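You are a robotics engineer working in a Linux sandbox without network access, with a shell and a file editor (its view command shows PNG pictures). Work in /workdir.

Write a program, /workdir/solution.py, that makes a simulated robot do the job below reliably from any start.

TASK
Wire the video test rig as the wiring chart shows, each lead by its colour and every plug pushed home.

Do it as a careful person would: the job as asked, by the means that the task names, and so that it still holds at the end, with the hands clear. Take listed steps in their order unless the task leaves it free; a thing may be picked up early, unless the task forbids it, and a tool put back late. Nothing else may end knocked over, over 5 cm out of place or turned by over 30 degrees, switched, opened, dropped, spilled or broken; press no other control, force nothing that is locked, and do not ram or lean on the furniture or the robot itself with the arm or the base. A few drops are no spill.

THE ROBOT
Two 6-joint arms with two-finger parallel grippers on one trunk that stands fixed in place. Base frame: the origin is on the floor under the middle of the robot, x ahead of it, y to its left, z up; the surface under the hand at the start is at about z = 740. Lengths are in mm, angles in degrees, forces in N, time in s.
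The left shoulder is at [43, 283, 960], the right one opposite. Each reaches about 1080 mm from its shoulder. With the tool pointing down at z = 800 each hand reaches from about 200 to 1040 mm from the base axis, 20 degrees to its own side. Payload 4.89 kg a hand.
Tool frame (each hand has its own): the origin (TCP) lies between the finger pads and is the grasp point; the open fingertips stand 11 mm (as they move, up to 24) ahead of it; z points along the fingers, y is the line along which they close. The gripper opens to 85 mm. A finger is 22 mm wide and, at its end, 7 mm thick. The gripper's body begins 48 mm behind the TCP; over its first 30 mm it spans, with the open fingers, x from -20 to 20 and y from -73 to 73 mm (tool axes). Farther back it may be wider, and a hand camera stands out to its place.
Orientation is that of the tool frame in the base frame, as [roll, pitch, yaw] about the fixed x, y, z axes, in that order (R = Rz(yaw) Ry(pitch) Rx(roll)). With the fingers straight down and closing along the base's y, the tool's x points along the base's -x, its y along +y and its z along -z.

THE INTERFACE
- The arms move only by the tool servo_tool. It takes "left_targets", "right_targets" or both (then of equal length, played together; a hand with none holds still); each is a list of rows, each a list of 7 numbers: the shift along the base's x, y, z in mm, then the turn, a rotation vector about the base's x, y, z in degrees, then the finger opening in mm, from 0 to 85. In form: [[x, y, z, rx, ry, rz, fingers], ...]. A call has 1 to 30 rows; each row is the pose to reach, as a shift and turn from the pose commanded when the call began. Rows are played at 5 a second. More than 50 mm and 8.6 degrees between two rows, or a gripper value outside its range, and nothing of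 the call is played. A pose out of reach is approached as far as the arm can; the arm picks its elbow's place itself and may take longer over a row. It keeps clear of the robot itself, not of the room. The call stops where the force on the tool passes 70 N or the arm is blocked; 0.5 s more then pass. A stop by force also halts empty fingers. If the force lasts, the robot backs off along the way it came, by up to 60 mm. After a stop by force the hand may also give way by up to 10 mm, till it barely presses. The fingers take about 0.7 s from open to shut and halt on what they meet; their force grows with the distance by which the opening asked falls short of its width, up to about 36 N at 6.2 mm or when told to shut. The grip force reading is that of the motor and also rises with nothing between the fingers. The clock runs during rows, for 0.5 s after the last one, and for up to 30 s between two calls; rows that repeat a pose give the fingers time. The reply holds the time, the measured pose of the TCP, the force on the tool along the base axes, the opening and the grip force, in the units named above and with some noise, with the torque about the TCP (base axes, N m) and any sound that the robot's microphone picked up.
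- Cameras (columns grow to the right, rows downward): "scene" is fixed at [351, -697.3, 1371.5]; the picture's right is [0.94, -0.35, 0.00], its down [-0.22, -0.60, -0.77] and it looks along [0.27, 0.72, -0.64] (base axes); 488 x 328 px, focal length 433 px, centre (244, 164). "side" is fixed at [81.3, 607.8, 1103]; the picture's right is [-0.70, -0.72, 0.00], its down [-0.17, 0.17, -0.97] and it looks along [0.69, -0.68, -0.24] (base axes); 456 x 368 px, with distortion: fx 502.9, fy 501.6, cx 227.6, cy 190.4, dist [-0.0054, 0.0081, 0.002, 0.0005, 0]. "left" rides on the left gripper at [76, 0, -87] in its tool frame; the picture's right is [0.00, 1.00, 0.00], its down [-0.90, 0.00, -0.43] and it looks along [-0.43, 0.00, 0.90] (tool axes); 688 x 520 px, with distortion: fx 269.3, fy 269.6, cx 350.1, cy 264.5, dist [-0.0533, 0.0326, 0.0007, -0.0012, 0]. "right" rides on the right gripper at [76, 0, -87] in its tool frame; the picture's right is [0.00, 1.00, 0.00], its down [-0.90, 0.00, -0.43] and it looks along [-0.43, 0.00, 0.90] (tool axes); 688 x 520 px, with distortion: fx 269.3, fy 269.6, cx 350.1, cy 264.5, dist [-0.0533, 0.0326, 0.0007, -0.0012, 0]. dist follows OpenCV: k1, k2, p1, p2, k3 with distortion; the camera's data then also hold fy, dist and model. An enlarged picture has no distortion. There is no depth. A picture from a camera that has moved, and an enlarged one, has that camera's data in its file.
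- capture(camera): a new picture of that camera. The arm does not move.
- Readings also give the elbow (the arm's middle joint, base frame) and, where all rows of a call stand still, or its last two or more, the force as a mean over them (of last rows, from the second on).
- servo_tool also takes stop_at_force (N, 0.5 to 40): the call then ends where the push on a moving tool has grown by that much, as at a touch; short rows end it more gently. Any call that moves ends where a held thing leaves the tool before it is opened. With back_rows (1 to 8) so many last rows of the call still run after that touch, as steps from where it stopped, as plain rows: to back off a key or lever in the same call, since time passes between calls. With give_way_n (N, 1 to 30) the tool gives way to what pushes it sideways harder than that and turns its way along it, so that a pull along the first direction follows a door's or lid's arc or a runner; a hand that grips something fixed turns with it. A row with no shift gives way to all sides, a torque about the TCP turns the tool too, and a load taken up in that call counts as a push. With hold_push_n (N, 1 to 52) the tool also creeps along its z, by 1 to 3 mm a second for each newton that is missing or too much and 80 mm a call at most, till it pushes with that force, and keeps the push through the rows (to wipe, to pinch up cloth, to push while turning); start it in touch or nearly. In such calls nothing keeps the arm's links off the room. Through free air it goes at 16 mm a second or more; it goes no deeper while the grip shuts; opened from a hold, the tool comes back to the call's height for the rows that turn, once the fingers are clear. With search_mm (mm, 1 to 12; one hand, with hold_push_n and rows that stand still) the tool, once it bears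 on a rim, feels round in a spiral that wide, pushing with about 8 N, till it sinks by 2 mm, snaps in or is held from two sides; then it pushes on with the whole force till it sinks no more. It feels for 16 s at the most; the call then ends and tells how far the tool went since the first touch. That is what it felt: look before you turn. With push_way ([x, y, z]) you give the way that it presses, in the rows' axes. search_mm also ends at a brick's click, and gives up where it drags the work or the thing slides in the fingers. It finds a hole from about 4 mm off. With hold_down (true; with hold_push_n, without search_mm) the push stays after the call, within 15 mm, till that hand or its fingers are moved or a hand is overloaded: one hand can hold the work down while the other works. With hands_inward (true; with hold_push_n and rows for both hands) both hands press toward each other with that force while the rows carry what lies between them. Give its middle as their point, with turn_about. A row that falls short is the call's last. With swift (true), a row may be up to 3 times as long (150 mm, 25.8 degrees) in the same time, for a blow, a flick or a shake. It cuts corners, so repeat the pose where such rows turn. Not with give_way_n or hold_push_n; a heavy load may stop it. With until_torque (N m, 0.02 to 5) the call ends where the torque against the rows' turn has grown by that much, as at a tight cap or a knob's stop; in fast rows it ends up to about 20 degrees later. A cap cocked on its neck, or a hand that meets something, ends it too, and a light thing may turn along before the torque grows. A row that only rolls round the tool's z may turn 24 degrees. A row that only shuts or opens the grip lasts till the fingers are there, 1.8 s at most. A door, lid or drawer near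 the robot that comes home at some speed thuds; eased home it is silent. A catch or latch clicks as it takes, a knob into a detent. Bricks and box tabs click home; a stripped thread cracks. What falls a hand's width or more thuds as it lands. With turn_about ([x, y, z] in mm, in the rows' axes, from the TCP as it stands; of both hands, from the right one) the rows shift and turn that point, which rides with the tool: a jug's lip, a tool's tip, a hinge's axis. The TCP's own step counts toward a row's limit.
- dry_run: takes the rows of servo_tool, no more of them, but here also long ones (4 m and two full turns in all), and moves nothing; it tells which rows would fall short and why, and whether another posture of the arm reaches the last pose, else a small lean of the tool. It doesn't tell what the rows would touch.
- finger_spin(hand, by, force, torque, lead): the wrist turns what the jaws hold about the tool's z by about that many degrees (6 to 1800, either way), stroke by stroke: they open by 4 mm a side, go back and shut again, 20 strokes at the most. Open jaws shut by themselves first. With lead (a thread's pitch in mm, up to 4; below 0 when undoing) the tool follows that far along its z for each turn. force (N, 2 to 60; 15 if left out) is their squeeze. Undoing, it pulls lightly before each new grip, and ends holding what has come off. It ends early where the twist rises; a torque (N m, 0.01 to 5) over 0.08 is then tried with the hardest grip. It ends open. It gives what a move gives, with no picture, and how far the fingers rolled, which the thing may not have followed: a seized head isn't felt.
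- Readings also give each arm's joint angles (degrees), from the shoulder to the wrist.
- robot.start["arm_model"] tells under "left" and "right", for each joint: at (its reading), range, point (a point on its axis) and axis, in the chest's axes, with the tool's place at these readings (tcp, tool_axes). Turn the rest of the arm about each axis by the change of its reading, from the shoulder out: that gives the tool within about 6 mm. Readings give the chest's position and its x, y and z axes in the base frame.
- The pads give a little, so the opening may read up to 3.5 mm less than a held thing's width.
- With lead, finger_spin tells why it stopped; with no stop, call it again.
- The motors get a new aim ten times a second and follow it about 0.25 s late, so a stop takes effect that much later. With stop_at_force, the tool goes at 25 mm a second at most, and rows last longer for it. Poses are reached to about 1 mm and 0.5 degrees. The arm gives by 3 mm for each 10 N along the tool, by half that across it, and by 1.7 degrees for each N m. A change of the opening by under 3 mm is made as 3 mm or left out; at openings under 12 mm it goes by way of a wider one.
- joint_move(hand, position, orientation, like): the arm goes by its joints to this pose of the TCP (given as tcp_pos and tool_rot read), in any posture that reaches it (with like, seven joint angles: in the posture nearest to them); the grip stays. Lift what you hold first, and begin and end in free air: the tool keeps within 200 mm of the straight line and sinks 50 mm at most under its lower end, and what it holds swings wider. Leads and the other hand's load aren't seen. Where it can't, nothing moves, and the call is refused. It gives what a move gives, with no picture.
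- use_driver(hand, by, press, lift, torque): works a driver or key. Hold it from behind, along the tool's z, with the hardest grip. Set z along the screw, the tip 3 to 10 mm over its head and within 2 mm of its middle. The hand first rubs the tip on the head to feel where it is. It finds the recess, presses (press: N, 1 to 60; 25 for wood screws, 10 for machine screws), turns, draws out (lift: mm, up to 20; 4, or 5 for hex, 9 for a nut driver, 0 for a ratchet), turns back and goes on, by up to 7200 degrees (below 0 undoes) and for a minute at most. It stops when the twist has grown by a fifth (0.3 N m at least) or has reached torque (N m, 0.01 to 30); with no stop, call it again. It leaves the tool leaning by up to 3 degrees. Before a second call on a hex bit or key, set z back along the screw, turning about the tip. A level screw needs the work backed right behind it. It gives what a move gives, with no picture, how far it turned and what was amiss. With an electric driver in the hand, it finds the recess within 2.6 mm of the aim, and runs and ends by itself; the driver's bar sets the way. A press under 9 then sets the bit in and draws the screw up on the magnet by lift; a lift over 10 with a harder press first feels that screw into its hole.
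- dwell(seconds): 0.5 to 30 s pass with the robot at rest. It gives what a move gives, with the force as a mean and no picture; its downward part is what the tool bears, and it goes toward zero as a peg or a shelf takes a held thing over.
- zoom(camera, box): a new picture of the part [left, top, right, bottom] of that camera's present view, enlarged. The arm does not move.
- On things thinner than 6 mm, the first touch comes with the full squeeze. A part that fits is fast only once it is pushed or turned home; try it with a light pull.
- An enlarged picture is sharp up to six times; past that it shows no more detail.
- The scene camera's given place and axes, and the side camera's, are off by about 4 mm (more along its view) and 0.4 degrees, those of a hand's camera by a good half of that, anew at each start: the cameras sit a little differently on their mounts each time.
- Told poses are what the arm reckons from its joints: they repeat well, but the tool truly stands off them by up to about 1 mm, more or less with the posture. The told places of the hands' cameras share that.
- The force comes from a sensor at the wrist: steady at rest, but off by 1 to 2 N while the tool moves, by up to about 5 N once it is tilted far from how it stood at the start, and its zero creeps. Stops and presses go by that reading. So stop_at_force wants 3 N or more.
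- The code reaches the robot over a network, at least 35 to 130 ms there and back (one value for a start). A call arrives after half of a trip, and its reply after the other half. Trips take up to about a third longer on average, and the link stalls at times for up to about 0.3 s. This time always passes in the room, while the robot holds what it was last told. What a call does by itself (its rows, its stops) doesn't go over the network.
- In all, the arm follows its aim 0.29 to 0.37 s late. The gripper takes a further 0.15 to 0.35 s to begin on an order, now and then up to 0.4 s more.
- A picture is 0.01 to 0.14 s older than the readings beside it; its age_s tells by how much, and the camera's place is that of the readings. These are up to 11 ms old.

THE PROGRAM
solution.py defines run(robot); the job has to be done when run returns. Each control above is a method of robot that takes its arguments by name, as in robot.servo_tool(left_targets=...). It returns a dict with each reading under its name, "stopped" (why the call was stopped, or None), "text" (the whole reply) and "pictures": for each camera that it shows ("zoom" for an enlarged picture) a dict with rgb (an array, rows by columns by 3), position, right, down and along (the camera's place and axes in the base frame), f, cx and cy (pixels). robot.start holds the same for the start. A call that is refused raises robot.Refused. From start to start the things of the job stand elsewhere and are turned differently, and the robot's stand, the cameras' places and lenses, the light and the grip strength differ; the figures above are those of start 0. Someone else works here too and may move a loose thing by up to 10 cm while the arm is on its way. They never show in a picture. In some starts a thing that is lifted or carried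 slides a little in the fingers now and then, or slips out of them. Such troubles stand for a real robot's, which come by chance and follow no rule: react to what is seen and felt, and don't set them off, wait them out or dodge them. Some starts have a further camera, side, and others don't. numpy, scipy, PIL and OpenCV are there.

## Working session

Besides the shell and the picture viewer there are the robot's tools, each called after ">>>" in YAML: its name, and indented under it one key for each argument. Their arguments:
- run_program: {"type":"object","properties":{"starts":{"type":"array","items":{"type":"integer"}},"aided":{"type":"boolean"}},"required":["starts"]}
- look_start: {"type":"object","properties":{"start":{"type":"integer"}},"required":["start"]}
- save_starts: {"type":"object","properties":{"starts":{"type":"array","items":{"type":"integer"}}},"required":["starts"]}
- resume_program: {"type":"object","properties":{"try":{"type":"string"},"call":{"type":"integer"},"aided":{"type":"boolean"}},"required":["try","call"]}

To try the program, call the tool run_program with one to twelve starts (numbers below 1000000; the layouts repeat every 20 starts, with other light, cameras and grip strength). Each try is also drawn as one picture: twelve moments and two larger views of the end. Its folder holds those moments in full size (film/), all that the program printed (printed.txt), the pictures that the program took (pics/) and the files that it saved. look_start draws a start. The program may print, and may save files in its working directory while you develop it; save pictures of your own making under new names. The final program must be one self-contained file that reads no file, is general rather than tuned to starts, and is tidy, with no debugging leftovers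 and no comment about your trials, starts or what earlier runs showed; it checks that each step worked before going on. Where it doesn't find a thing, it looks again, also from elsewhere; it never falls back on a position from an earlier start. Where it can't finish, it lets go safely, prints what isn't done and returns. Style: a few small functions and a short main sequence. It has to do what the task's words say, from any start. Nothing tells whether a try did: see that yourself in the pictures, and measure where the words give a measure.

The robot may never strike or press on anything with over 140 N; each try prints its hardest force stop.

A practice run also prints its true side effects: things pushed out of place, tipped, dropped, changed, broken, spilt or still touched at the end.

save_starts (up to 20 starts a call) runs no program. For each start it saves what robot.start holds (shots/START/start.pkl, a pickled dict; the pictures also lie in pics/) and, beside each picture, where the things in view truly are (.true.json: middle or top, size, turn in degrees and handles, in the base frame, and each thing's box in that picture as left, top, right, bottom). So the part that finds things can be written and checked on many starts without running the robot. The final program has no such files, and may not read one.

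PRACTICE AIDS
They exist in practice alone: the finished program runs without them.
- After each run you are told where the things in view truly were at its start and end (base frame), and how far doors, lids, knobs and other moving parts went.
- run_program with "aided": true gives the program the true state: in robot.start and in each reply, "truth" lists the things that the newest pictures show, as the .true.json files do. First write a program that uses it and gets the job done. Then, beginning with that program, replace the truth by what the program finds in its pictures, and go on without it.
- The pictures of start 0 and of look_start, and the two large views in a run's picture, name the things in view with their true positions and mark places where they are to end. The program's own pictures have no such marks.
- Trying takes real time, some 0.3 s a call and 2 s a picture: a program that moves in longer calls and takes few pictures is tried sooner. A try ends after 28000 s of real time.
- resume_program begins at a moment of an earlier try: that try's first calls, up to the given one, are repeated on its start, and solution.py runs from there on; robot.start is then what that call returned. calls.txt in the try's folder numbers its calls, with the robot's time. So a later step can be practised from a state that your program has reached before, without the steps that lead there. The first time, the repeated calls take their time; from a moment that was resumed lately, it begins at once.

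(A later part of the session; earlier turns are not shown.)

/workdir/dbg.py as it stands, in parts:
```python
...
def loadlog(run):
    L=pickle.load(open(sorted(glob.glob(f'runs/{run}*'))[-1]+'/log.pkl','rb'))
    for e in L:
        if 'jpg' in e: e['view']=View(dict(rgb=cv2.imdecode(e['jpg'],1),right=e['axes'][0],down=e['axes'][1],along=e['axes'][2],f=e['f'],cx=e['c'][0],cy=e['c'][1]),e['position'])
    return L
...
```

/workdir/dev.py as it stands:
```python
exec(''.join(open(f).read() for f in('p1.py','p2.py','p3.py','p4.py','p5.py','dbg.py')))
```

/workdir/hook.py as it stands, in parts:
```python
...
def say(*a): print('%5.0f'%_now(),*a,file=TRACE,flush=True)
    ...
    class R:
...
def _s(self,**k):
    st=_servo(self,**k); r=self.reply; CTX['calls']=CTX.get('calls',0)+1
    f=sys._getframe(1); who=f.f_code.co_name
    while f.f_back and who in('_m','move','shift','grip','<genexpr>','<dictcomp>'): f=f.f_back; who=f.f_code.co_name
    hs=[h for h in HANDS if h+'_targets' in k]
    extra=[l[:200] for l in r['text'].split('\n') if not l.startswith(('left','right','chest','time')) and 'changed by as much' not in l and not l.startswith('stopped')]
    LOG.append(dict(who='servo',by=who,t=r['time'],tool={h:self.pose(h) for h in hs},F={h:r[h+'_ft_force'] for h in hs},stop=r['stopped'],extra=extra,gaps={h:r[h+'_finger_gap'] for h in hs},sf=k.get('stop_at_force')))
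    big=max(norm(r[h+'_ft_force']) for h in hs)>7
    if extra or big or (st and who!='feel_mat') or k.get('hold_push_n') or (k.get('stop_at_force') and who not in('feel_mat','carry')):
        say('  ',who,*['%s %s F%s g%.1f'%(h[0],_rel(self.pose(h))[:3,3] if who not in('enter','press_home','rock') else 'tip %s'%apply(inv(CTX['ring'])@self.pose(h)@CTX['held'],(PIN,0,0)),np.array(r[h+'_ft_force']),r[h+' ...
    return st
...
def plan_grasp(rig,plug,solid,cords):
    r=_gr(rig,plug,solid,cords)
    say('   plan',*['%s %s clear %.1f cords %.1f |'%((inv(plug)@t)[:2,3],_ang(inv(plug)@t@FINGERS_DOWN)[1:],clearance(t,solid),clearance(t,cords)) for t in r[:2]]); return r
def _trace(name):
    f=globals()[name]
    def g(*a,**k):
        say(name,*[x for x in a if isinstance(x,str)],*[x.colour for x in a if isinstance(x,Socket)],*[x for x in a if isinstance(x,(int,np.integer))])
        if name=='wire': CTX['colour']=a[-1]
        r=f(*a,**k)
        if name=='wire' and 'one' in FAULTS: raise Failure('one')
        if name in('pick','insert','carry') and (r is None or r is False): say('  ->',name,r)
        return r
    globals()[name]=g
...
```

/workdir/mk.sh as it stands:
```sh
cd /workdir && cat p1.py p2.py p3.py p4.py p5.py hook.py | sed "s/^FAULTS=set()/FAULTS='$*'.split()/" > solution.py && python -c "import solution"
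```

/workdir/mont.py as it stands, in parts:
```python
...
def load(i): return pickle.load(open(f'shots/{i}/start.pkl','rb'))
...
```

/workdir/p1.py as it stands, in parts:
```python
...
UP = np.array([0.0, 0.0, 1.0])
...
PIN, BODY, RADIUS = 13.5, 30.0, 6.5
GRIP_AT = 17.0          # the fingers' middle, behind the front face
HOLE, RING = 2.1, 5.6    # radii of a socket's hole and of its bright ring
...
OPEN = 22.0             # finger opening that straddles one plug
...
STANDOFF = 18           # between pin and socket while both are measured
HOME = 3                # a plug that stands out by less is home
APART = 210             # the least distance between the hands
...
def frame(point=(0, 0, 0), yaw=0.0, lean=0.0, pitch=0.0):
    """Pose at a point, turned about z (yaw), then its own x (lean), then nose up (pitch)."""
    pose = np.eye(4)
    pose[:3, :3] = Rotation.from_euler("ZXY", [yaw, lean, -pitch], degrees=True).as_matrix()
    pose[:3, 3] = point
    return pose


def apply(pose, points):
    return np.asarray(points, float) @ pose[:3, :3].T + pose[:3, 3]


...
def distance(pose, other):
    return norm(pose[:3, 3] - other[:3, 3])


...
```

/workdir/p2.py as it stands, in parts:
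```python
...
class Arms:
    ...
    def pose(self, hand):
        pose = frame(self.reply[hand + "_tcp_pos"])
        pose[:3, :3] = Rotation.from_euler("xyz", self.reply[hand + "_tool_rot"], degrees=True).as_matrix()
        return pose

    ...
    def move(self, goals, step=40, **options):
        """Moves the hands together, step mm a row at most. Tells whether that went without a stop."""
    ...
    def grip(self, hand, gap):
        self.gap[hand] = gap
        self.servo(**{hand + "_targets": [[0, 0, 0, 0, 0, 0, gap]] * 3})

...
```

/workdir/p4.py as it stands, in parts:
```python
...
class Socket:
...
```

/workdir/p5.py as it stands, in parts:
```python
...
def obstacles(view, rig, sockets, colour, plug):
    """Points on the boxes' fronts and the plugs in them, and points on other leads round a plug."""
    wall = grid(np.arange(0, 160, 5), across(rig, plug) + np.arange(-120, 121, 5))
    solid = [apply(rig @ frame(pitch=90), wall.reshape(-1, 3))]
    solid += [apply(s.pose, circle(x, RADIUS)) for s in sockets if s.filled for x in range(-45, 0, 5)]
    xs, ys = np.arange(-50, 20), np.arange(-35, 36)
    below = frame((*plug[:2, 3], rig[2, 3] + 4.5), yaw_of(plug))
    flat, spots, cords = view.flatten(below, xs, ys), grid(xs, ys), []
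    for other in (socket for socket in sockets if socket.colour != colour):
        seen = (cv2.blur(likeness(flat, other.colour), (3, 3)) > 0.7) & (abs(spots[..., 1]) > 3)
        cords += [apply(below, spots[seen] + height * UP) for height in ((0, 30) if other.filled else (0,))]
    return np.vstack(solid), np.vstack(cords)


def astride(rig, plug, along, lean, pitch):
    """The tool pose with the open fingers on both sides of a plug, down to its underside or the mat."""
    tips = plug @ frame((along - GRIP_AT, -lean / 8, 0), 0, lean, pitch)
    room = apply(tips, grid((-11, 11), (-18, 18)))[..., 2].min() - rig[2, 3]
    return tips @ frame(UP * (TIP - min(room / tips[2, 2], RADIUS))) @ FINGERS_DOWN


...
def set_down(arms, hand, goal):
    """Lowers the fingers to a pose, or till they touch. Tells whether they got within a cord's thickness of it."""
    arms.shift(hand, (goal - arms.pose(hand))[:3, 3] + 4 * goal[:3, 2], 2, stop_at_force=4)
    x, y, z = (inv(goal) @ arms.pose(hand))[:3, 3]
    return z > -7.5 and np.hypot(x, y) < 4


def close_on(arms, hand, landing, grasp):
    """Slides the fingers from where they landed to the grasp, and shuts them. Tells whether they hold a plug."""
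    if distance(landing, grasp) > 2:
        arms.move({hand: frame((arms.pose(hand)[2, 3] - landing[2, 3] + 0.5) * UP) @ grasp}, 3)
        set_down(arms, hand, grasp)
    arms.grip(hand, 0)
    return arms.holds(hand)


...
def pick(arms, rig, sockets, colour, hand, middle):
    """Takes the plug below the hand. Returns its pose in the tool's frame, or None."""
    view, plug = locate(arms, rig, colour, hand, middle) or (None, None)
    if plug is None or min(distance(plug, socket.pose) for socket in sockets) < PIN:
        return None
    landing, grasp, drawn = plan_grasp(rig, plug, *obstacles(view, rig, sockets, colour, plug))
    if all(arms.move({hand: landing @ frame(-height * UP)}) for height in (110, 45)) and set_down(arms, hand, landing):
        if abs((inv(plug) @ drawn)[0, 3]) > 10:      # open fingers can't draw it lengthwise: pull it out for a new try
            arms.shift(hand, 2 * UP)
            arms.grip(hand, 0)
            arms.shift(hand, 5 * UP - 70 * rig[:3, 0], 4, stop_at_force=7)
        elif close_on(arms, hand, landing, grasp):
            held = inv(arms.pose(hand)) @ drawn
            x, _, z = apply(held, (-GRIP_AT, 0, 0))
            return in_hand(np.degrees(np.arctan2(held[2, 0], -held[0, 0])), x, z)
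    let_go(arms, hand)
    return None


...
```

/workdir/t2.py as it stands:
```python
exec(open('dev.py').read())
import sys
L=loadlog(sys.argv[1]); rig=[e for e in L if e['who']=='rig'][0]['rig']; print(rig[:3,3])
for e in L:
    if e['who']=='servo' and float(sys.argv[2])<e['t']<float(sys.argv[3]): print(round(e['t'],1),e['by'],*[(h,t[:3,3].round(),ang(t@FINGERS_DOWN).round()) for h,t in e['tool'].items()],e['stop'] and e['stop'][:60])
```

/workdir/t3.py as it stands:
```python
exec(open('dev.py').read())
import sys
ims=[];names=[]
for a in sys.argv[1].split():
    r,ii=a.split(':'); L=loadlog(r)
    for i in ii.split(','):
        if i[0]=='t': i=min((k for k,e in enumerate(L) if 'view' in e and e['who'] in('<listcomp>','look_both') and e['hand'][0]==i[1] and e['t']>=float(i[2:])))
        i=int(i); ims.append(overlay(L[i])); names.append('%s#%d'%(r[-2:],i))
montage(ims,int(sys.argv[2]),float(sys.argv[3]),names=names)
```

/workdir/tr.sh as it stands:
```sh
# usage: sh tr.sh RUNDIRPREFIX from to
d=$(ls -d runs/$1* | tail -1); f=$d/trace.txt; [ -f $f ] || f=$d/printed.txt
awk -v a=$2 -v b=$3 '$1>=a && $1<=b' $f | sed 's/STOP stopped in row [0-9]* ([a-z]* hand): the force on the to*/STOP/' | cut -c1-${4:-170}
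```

View /workdir/v/a.png

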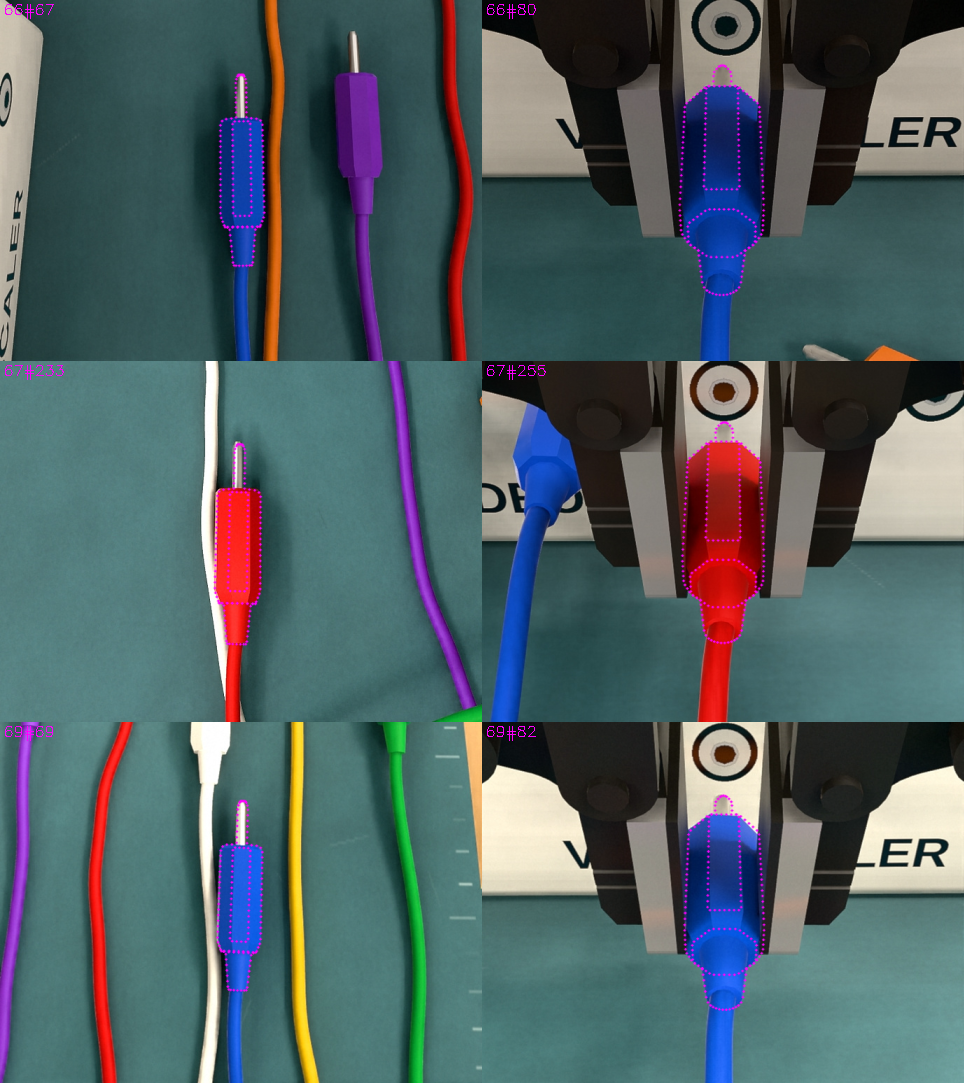

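```bash
cd /workdir && grep "MOVE SHORT" runs/01[4-9]_start*/trace.txt runs/02*_start*/trace.txt | cut -c1-200 | head -40; grep -n "STOP!" runs/026_start66/trace.txt | cut -c1-200
```

```text
runs/015_start33/trace.txt:   63    MOVE SHORT in pick {'right': array([3.2, 0.4, 5.7])}
runs/015_start33/trace.txt:  111    MOVE SHORT in draw_out {'left': array([-0.2, -0.2, -0.1]), 'right': array([-1. , -0.1, -1. ])}
runs/015_start34/trace.txt:   46    MOVE SHORT in pick {'left': array([ 1.4, -0. ,  6.7])}
runs/015_start36/trace.txt:  419    MOVE SHORT in draw_out {'left': array([-0.2, -0.1,  0.1]), 'right': array([-0.2,  0.2, -0.8])}
runs/016_start41/trace.txt:  140    MOVE SHORT in press_home {'right': array([4.6, 0.1, 2.5])}
runs/016_start41/trace.txt:  240    MOVE SHORT in press_home {'right': array([ 7. , -0.2, -0.8])}
runs/016_start41/trace.txt:  606    MOVE SHORT in press_home {'right': array([ 7.2, -0.1, -1. ])}
runs/016_start41/trace.txt:  698    MOVE SHORT in enter {'left': array([-5.6,  1.3, -2.7])}
runs/016_start41/trace.txt:  699    MOVE SHORT in enter {'left': array([-8.6,  2.1, -2.9])}
runs/016_start41/trace.txt:  700    MOVE SHORT in enter {'left': array([-12.1,   2.6,  -2.4])}
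runs/016_start41/trace.txt:  727    MOVE SHORT in press_home {'left': array([7.4, 1.5, 1.3])}
runs/016_start42/trace.txt:  339    MOVE SHORT in press_home {'left': array([ 5.7, -0.7,  2.4])}
runs/016_start42/trace.txt:  553    MOVE SHORT in press_home {'right': array([ 6.1, -0.1,  1.3])}
runs/016_start44/trace.txt:  225    MOVE SHORT in line_up {'left': array([-0.3, -2.2,  5. ])}
runs/016_start44/trace.txt:  533    MOVE SHORT in insert {'right': array([ -1.4, -15.9,  -0.4])}
runs/016_start44/trace.txt:  537    MOVE SHORT in enter {'right': array([-11.7,  -0.8,  -5.9])}
runs/016_start44/trace.txt:  538    MOVE SHORT in enter {'right': array([-14.9,  -1.4,  -6. ])}
runs/016_start44/trace.txt:  539    MOVE SHORT in enter {'right': array([-18.3,  -2.1,  -6.2])}
runs/016_start44/trace.txt:  564    MOVE SHORT in press_home {'right': array([ 4.2, -4.9, -5. ])}
runs/016_start44/trace.txt:  740    MOVE SHORT in press_home {'right': array([5.1, 0. , 2. ])}
runs/016_start45/trace.txt:  529    MOVE SHORT in press_home {'right': array([ 6.7, -0.7, -0.6])}
runs/016_start47/trace.txt:  497    MOVE SHORT in insert {'right': array([ -1.2, -13. ,  -0.5])}
runs/016_start47/trace.txt:  507    MOVE SHORT in enter {'right': array([-7.4, -3.1, -0.3])}
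runs/016_start47/trace.txt:  508    MOVE SHORT in enter {'right': array([-9.6, -4.3, -0.2])}
runs/016_start47/trace.txt:  508    MOVE SHORT in enter {'right': array([-11.2,  -4.5,  -0.2])}
runs/016_start47/trace.txt:  534    MOVE SHORT in press_home {'right': array([ 6.1, -5.4, -3.8])}
runs/016_start47/trace.txt:  728    MOVE SHORT in press_home {'left': array([ 6.9,  1.2, -0.9])}
runs/016_start50/trace.txt:  327    MOVE SHORT in press_home {'right': array([4.8, 3.8, 2.8])}
runs/016_start50/trace.txt:  427    MOVE SHORT in take {'left': array([  3.9, -17.6,  31.4]), 'right': array([-101. ,   85.4,   35.4])}
runs/016_start50/trace.txt:  604    MOVE SHORT in step_aside {'right': array([ -2.8,  38.9, -23.1])}
runs/016_start50/trace.txt:  605    MOVE SHORT in insert {'left': array([-32.2,  33.1,  -2. ])}
runs/016_start50/trace.txt:  606    MOVE SHORT in line_up {'left': array([-30.4,  31. ,  71. ])}
runs/016_start50/trace.txt:  607    MOVE SHORT in line_up {'left': array([-28.6,  28.6,  61.5])}
runs/016_start50/trace.txt:  609    MOVE SHORT in line_up {'left': array([-26.9,  27. ,  53.4])}
runs/016_start50/trace.txt:  610    MOVE SHORT in line_up {'left': array([-24.9,  25. ,  46.9])}
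runs/016_start50/trace.txt:  612    MOVE SHORT in line_up {'left': array([-26.3,  22.9,  45.1])}
runs/016_start50/trace.txt:  613    MOVE SHORT in line_up {'left': array([-25.4,  22.7,  41.2])}
runs/016_start50/trace.txt:  614    MOVE SHORT in line_up {'left': array([-24.3,  22.1,  38.5])}
runs/016_start50/trace.txt:  616    MOVE SHORT in line_up {'left': array([-23.5,  22.6,  33.7])}
runs/016_start50/trace.txt:  617    MOVE SHORT in line_up {'left': array([-24.8,  20.1,  34.2])}
339: 1669    pick r [ -41.7 -264.6  172.3] F[-17.1  -7.5  37.3] g24.0 STOP! stopped in row 5 (right hand): the force on the tool passed its limit at 83 stops so far: 1, the hardest at 83 N
```

```bash
cd /workdir && grep "MOVE SHORT" runs/018_start*/trace.txt runs/02*_start*/trace.txt | cut -c1-200 | head -40; sh tr.sh 026_start66 1620 1690 200; python t2.py 026_start66 1640 1672
```

```text
runs/018_start50/trace.txt:  253    MOVE SHORT in <genexpr> {'left': array([-138.3,   16.6,   63.3])}
runs/018_start50/trace.txt:  256    MOVE SHORT in <genexpr> {'left': array([-125. ,    8.8,  125.7])}
runs/018_start50/trace.txt:  301    MOVE SHORT in <genexpr> {'left': array([-128.9,    7.3,   63.2])}
runs/018_start50/trace.txt:  304    MOVE SHORT in <genexpr> {'left': array([-115.5,   -1.4,  125.4])}
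runs/018_start50/trace.txt:  349    MOVE SHORT in <genexpr> {'left': array([-129.2,    6.3,   63.6])}
runs/018_start50/trace.txt:  352    MOVE SHORT in <genexpr> {'left': array([-115.8,   -1.8,  125.9])}
runs/018_start50/trace.txt:  397    MOVE SHORT in <genexpr> {'left': array([-129.1,    7. ,   63.5])}
runs/018_start50/trace.txt:  399    MOVE SHORT in <genexpr> {'left': array([-115.5,   -0.7,  125.3])}
runs/018_start50/trace.txt:  444    MOVE SHORT in <genexpr> {'left': array([-131.2,    5.9,   63.6])}
runs/018_start50/trace.txt:  447    MOVE SHORT in <genexpr> {'left': array([-116.4,   -2.4,  125.9])}
runs/018_start50/trace.txt:  706    MOVE SHORT in take {'left': array([  4.3, -17.8,  31.2]), 'right': array([-100.2,   85.7,   35.3])}
runs/018_start50/trace.txt:  784    MOVE SHORT in take {'left': array([21.1, 13.2, 31.4]), 'right': array([-100.9,   86.7,   35. ])}
runs/018_start50/trace.txt: 1053    MOVE SHORT in step_aside {'right': array([-40.3, 113. , -49.7])}
runs/018_start50/trace.txt: 1175    MOVE SHORT in look_both {'left': array([ 11.2, -21.1, -16.9]), 'right': array([-43. ,  23.6, -33.5])}
runs/018_start55/trace.txt: 1264    MOVE SHORT in press_home {'left': array([ 4.7, -0.5,  1.9])}
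runs/018_start57/trace.txt:   72    MOVE SHORT in close_on {'right': array([ 3.1, -0.3,  5.7])}
runs/026_start64/trace.txt:   67    MOVE SHORT in close_on {'right': array([2.4, 1.8, 8.4])}
runs/026_start66/trace.txt:  534    MOVE SHORT in <genexpr> {'right': array([ 27.9, 119.3,  59.2])}
runs/026_start66/trace.txt:  535    MOVE SHORT in <genexpr> {'right': array([ 21.7, 113.7, 122.7])}
runs/026_start67/trace.txt: 1443    MOVE SHORT in <genexpr> {'right': array([-2.8,  0.3, 21.9])}
runs/026_start67/trace.txt: 1461    MOVE SHORT in <genexpr> {'left': array([ 34. ,  -0.1, -72.2]), 'right': array([-33.5,   1.5, -96.1])}
runs/026_start70/trace.txt:   53    MOVE SHORT in close_on {'left': array([3.9, 0.6, 6.1])}
runs/026_start70/trace.txt:  665    MOVE SHORT in take {'left': array([  5.1, -17.1,  35.2]), 'right': array([-110.6,   84.2,   37.2])}
runs/026_start70/trace.txt:  749    MOVE SHORT in take {'left': array([24. , 39.6, 32.4]), 'right': array([-111. ,   82.9,   36.8])}
runs/026_start70/trace.txt:  938    MOVE SHORT in step_aside {'right': array([-38.8, 111.8, -48.4])}
runs/026_start70/trace.txt: 1128    MOVE SHORT in look_both {'left': array([ 11.6, -20.9, -15.9]), 'right': array([-43.6,  24. , -33.3])}
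 1622   -> carry False
 1625    again white [ 0.8 -0.   0. ]
 1634    again white [0. 0. 0.]
 1634 take
 1646 pick white left
 1648    #739,741 plug white c0.52 a[55.4  0.   0.2] at [-194.2   80.     7. ]
 1648    plan [-56.3  -0. ] [ 0. 25.] clear 99.0 cords 1.7 | [-21.9  -0. ] [ 0. 14.] clear 97.4 cords -6.5 |
 1658    set_down l [-227.3   31.5   30.7] F[-0.5 -0.4  2.4] g21.6 STOP
 1662    set_down l [-206.4   62.1   28.3] F[ 0.  -0.6  3.3] g21.6 STOP
 1664 pick white right
 1666    #748,750 plug white c0.52 a[ -6.4   0.3 -11.5] at [ -20.6 -252.3    4.7]
 1666    plan [-26.3   0. ] [ 0. 14.] clear 4.6 cords 11.2 | [-23.1   0. ] [ 0. 20.] clear 4.8 cords 11.9 |
 1669    pick r [ -41.7 -264.6  172.3] F[-17.1  -7.5  37.3] g24.0 STOP! stopped in row 5 (right hand): the force on the tool passed its limit at 83 stops so far: 1, the hardest at 83 N
 1670    let_go r [ -34.9 -271.7  173.9] F[-3.7  0.6  4.2] g19.2  stops so far: 1, the hardest at 83 N
 1672    let_go r [ -41.7 -266.   282.3] F[-0.4 -0.3 -0.6] g19.2  stops so far: 1, the hardest at 83 N
 1672   -> pick None
 1682    take l [-206.3   62.7  238.5] F[0.4 0.7 1.3] g13.7  stops so far: 1, the hardest at 83 N
 1682 put_down
 1684    put_down l [-205.6   63.1  113.2] F[0.4 0.6 1.5] g13.7  stops so far: 1, the hardest at 83 N
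 1685    put_down l [-205.2   61.9   53. ] F[0.2 0.7 1.4] g13.7  stops so far: 1, the hardest at 83 N
 1689    set_down l [-205.1   63.2   28.4] F[1.1 0.3 2.9] g13.7 STOP stops so far: 1, the hardest at 83 N
[717.63 -67.64 749.5 ]
1642.8 look_both ('left', array([ 639.,  123., 1000.]), array([-0., -0., -5.])) ('right', array([ 636., -257.,  999.]), array([-0., -0., -5.])) None
1646.1 take ('left', array([549.,  60., 946.]), array([60.,  0.,  0.])) ('right', array([ 754., -321.,  946.]), array([ 0.,  0., -0.])) None
1647.8 locate ('left', array([480.,  99., 946.]), array([60.,  0.,  0.])) None
1650.8 pick ('left', array([464., -71., 875.]), array([55.,  0., 25.])) None
1652.2 pick ('left', array([482., -48., 817.]), array([55., -0., 25.])) None
1657.5 set_down ('left', array([490., -35., 780.]), array([55., -0., 25.])) stopped in row 23 (left hand): the force on the tool changed
1661.1 close_on ('left', array([512.,  -4., 780.]), array([55.,  0., 14.])) None
1662.5 set_down ('left', array([512.,  -4., 778.]), array([55.,  0., 14.])) stopped in row 4 (left hand): the force on the tool changed 
1664.5 close_on ('left', array([512.,  -4., 778.]), array([55.,  0., 14.])) None
1666.2 locate ('right', array([ 740., -400.,  946.]), array([ 0.,  0., -0.])) None
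1668.8 pick ('right', array([ 674., -332.,  922.]), array([-8., -3.,  5.])) stopped in row 5 (right hand): the force on the tool passed 
1670.2 let_go ('right', array([ 681., -339.,  923.]), array([-7., -3.,  5.])) None
```

```bash
cd /workdir && python - <<'E'
import json,glob
d=json.load(open(sorted(glob.glob('shots/16/pics/*scene*.true.json')+glob.glob('shots/16/*scene*.true.json'))[0]))
for t in (d if isinstance(d,list) else d.get('things',d)):
    print({k:v for k,v in t.items() if k!='box'} if isinstance(t,dict) else t)
E
```

```text
{'name': 'video lead', 'centre': [692.0, 98.0, 753.0], 'corners': [[692.0, 305.0, 756.0], [692.0, -109.0, 756.0], [692.0, -109.0, 756.0], [692.0, 305.0, 756.0]], 'top_z': 756.0}
{'name': 'jack plug', 'centre': [692.0, 330.0, 756.0], 'size': [13.0, 13.0, 54.0], 'yaw': -59.0, 'tilt': 90, 'foot_top_z': [750.0, 763.0]}
{'name': 'jack plug', 'centre': [692.0, -134.0, 756.0], 'size': [13.0, 13.0, 54.0], 'yaw': -20.0, 'tilt': 90, 'foot_top_z': [750.0, 763.0]}
{'name': 'audio lead', 'centre': [661.0, -48.0, 753.0], 'corners': [[661.0, 159.0, 756.0], [661.0, -255.0, 756.0], [661.0, -255.0, 756.0], [661.0, 159.0, 756.0]], 'top_z': 756.0}
{'name': 'jack plug', 'centre': [661.0, 184.0, 756.0], 'size': [13.0, 13.0, 54.0], 'yaw': -62.0, 'tilt': 90, 'foot_top_z': [750.0, 763.0]}
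{'name': 'jack plug', 'centre': [661.0, -280.0, 756.0], 'size': [13.0, 13.0, 54.0], 'yaw': -53.0, 'tilt': 90, 'foot_top_z': [750.0, 763.0]}
{'name': 'video lead', 'centre': [630.0, 86.0, 753.0], 'corners': [[630.0, 293.0, 756.0], [630.0, -121.0, 756.0], [630.0, -121.0, 756.0], [630.0, 293.0, 756.0]], 'top_z': 756.0}
{'name': 'jack plug', 'centre': [630.0, 318.0, 756.0], 'size': [13.0, 13.0, 54.0], 'yaw': -62.0, 'tilt': 90, 'foot_top_z': [750.0, 763.0]}
{'name': 'jack plug', 'centre': [630.0, -146.0, 756.0], 'size': [13.0, 13.0, 54.0], 'yaw': -53.0, 'tilt': 90, 'foot_top_z': [750.0, 763.0]}
{'name': 'video lead', 'centre': [599.0, -34.0, 753.0], 'corners': [[599.0, 173.0, 756.0], [599.0, -241.0, 756.0], [599.0, -241.0, 756.0], [599.0, 173.0, 756.0]], 'top_z': 756.0}
{'name': 'jack plug', 'centre': [599.0, 198.0, 756.0], 'size': [13.0, 13.0, 54.0], 'yaw': -63.0, 'tilt': 90, 'foot_top_z': [750.0, 763.0]}
{'name': 'jack plug', 'centre': [599.0, -266.0, 756.0], 'size': [13.0, 13.0, 54.0], 'yaw': -32.0, 'tilt': 90, 'foot_top_z': [750.0, 763.0]}
{'name': 'audio lead', 'centre': [568.0, 104.0, 753.0], 'corners': [[568.0, 311.0, 756.0], [568.0, -103.0, 756.0], [568.0, -103.0, 756.0], [568.0, 311.0, 756.0]], 'top_z': 756.0}
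{'name': 'jack plug', 'centre': [568.0, 336.0, 756.0], 'size': [13.0, 13.0, 54.0], 'yaw': -40.0, 'tilt': 90, 'foot_top_z': [750.0, 763.0]}
{'name': 'jack plug', 'centre': [568.0, -128.0, 756.0], 'size': [13.0, 13.0, 54.0], 'yaw': -24.0, 'tilt': 90, 'foot_top_z': [750.0, 763.0]}
{'name': 'video lead', 'centre': [537.0, -46.0, 753.0], 'corners': [[537.0, 161.0, 756.0], [537.0, -253.0, 756.0], [537.0, -253.0, 756.0], [537.0, 161.0, 756.0]], 'top_z': 756.0}
```

```bash
cd /workdir && python - <<'E'
import json,glob
d=json.load(open(sorted(glob.glob('shots/16/pics/*scene*.true.json')+glob.glob('shots/16/*scene*.true.json'))[0]))
for t in d:
    if 'lead' not in t['name'] and 'plug' not in t['name']: print({k:v for k,v in t.items() if k!='box'})
E
```

```text
Traceback (most recent call last):
  File "<stdin>", line 4, in <module>
TypeError: string indices must be integers, not 'str'
```

```bash
cd /workdir && python - <<'E'
import json,glob
d=json.load(open(sorted(glob.glob('shots/16/pics/*scene*.true.json')+glob.glob('shots/16/*scene*.true.json'))[0]))
print(d.keys())
for t in d['things']:
    if 'lead' not in t['name'] and 'plug' not in t['name']: print({k:v for k,v in t.items() if k!='box'})
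E
python t3.py "026_start66:tl1634,tr1634,748,750" 2 0.7
```

```text
dict_keys(['time_s', 'things'])
```

View /workdir/v/a.png

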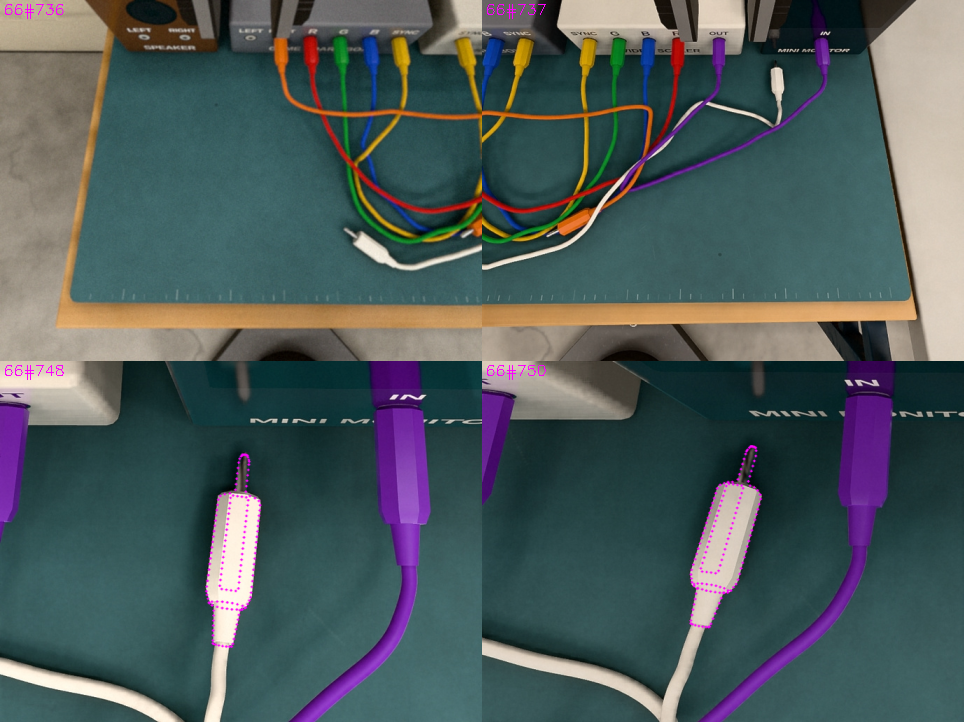

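```bash
cd /workdir && python - <<'E'
import re
s=open('p5.py').read()
s=s.replace('''def close_on(arms, hand, landing, grasp):
    """Slides the fingers from where they landed to the grasp, and shuts them. Tells whether they hold a plug."""
    if distance(landing, grasp) > 2:
        arms.move({hand: frame((arms.pose(hand)[2, 3] - landing[2, 3] + 0.5) * UP) @ grasp}, 3)
        set_down(arms, hand, grasp)
    arms.grip(hand, 0)
''','''def close_on(arms, hand, landing, grasp, shallow):
    """Slides the fingers from where they landed to the grasp, and shuts them. Tells whether they hold a plug."""
    if distance(landing, grasp) > 2:
        arms.move({hand: frame((arms.pose(hand)[2, 3] - landing[2, 3] + 0.5) * UP) @ grasp}, 3)
        set_down(arms, hand, grasp)
    if shallow:
        arms.move({hand: frame(CORD * UP) @ grasp})
    arms.grip(hand, 0)
''')
s=s.replace('''def astride(rig''','''def flanked(plug, cords):
    """Whether a cord runs along a plug, so near that fingers reaching down to the mat would pinch it too."""
    x, y, _ = apply(inv(plug), cords).T
    near = (-BODY < x) & (x < 0) & (abs(y) < OPEN / 2 + 2)
    return any(len(set(x[near & side].round())) > 20 for side in (y < 0, y > 0))


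def astride(rig''')
s=s.replace('''    landing, grasp, drawn = plan_grasp(rig, plug, *obstacles(view, rig, sockets, colour, plug))
    if all(arms.move({hand: landing @ frame(-height * UP)}) for height in (110, 45)) and set_down(arms, hand, landing):
''','''    solid, cords = obstacles(view, rig, sockets, colour, plug)
    landing, grasp, drawn = plan_grasp(rig, plug, solid, cords)
    approach = ({hand: landing @ frame(-height * UP)} for height in (175, 45))
    if all(arms.move(goal, 20, stop_at_force=10) for goal in approach) and set_down(arms, hand, landing):
''')
s=s.replace("close_on(arms, hand, landing, grasp):\n            held","close_on(arms, hand, landing, grasp, flanked(plug, cords)):\n            held")
s=s.replace("rig[2, 3] + 4.5)","rig[2, 3] + CORD)")
open('p5.py','w').write(s)
s=open('p1.py').read()
s=s.replace('''GRIP_AT = 17.0 ''','''CORD = 4.5              # a cord's thickness
GRIP_AT = 17.0 ''').replace("HOME = 3 ","HOME = 5 ")
open('p1.py','w').write(s)
s=open('hook.py').read()
s=s.replace("def _trace(name):","""_fl=flanked
def flanked(plug,cords):
    r=_fl(plug,cords)
    if r: say('   FLANKED')
    return r
def _trace(name):""")
s=s.replace("who not in('feel_mat','carry'))","who not in('feel_mat','carry','pick'))")
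open('hook.py','w').write(s)
E
sh mk.sh drop; cat dev.py; cat stats4.py
```

```text
exec(''.join(open(f).read() for f in('p1.py','p2.py','p3.py','p4.py','p5.py','dbg.py')))
import sys,glob,re
for d in sorted(glob.glob(f'runs/{sys.argv[1]}*')):
    out=[]; cur=None; blocks=[]
    for l in open(d+'/trace.txt'):
        t=l.split()[0] if l.split() else ''
        m=re.search(r'^ *(\d+) wire (\w+)',l)
        if m: cur=['%s %s:'%(m[1],m[2])]; blocks.append(cur); continue
        if cur is None: continue
        m=re.search(r'^ *(\d+) take',l)
        if m: cur.append('T'+m[1])
        m=re.search(r'FAULT drop (\w)\w+ (\w+) (\d) ?(\S*)',l)
        if m: cur.append('F(%s,%s%s %s)'%m.groups())
        if 'held thing left' in l: cur.append('SLIP')
        m=re.search(r'plug \w+ c(\S+) a\[ *(\S+) .* at \[ *(\S+) +(\S+) +(\S+) *\]',l)
        if m and sum(c[0]=='T' for c in cur)>1: cur.append('@%.0f,%.0f,%.0f/%.0f'%(float(m[3]),float(m[4]),float(m[5]),float(m[2])))
        m=re.search(r'-> (\w+)',l)
        if m: cur.append('!'+m[1])
        if re.search(r'carry .*STOP$',l.strip()): cur.append('pull')
        if 'snap' in l: cur.append('*')
        m=re.search(r'again \w+ \[(.*)\]',l)
        if m and max(abs(float(x)) for x in m[1].split())>4: cur.append('moved(%s)'%','.join('%.0f'%float(x) for x in m[1].split()[:2]))
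        if 'NOT FOUND' in l: cur.append('nf')
    print(d[5:])
    for b in blocks:
        if len(b)>4: print('   ',' '.join(b)[:int(sys.argv[2]) if len(sys.argv)>2 else 400])
```

```bash
cd /workdir && cat dbg.py | head -40; cat > t4.py <<'E'
exec(open('dev.py').read())
import sys,glob
for d in sorted(glob.glob('runs/018*')+glob.glob('runs/026*')):
    L=loadlog(d[5:]); R=[e for e in L if e['who']=='rig']
    if not R: continue
    rig=R[0]['rig']; socks=[Socket(p,c) for p,c in R[0]['sockets']]
    out=[]; prev=None; n=0
    for k,e in enumerate(L):
        if e['who']=='locate' and e['fits']:
            f=e['fits'][0]
            if prev is not None and np.allclose(prev,f[3]): continue
            prev=f[3]; n+=1
            _,cords=obstacles(e['view'],rig,socks,f[1],f[3])
            if flanked(f[3],cords): out.append('%d:%s'%(k,f[1]))
    print(d[5:],n,out)
E
python t4.py
```

```text
import pickle, glob, time
from PIL import Image
np.set_printoptions(precision=2,suppress=True,linewidth=200)
def T(pr):
    t=np.eye(4); t[:3,3]=pr[0]; t[:3,:3]=pr[1]; return t
def draw(view,pose,pts,col=(255,0,255),im=None):
    im=view.rgb.copy() if im is None else im
    for u,v in view.project(apply(pose,pts)): cv2.circle(im,(int(u*16),int(v*16)),20,col,-1,cv2.LINE_AA,4)
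    return im
def montage(ims,cols,sc=1,rot=True,names=None,out='v/a.png'):
    o=[]
    for k,i in enumerate(ims):
        if i.dtype!=np.uint8: i=(np.clip(i,0,1)*255).astype(np.uint8)
        if i.ndim==2: i=np.dstack([i]*3)
        i=cv2.resize(np.ascontiguousarray(i[::-1,::-1] if rot else i),None,fx=sc,fy=sc,interpolation=cv2.INTER_AREA)
        if names: cv2.putText(i,str(names[k]),(3,14),0,0.5,(255,0,255),1)
        o.append(i)
    w=max(i.shape[1] for i in o); h=max(i.shape[0] for i in o)
    M=np.zeros((h*((len(o)+cols-1)//cols),w*cols,3),np.uint8)
    for k,i in enumerate(o): M[(k//cols)*h:(k//cols)*h+i.shape[0],(k%cols)*w:(k%cols)*w+i.shape[1]]=i
    Image.fromarray(M).save(out)
def loadlog(run):
    L=pickle.load(open(sorted(glob.glob(f'runs/{run}*'))[-1]+'/log.pkl','rb'))
    for e in L:
        if 'jpg' in e: e['view']=View(dict(rgb=cv2.imdecode(e['jpg'],1),right=e['axes'][0],down=e['axes'][1],along=e['axes'][2],f=e['f'],cx=e['c'][0],cy=e['c'][1]),e['position'])
    return L
def overlay(e):
    im=e['view'].rgb.copy()
    for k,c,p0,p,con in e['fits']:
        pts=np.vstack([outline(e['view'],p,g)[0] for g in ([PLUG_BODY,PLUG_TAIL,PLUG_PIN],[PLUG_BODY[PLUG_BODY[:,2]>6.4]],[PLUG_BODY[-8:]])]) if k=='plug' else np.vstack([circle(0,RING,16),circle(0,HOLE,8)])
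        draw(e['view'],p,pts,im=im)
    return im

def ang(p): y,l,q=Rotation.from_matrix(p[:3,:3]).as_euler('ZXY',degrees=True); return np.array([y,l,-q])
018_start50 24 ['457:purple']
018_start52 23 ['313:orange', '331:orange']
018_start53 30 []
018_start54 20 []
018_start55 27 ['371:orange', '389:orange']
018_start56 18 []
018_start57 24 []
018_start58 16 []
018_start59 48 ['68:blue', '95:blue', '122:blue', '149:blue', '176:blue', '203:blue', '230:blue', '484:orange']
018_start60 18 []
026_start61 22 []
026_start62 22 []
026_start63 22 []
026_start64 22 []
026_start65 18 []
026_start66 48 ['67:blue', '157:green', '308:orange', '372:orange', '524:purple']
026_start67 32 ['233:red']
026_start68 20 []
026_start69 24 ['69:blue', '381:white', '413:white']
026_start70 24 []
```

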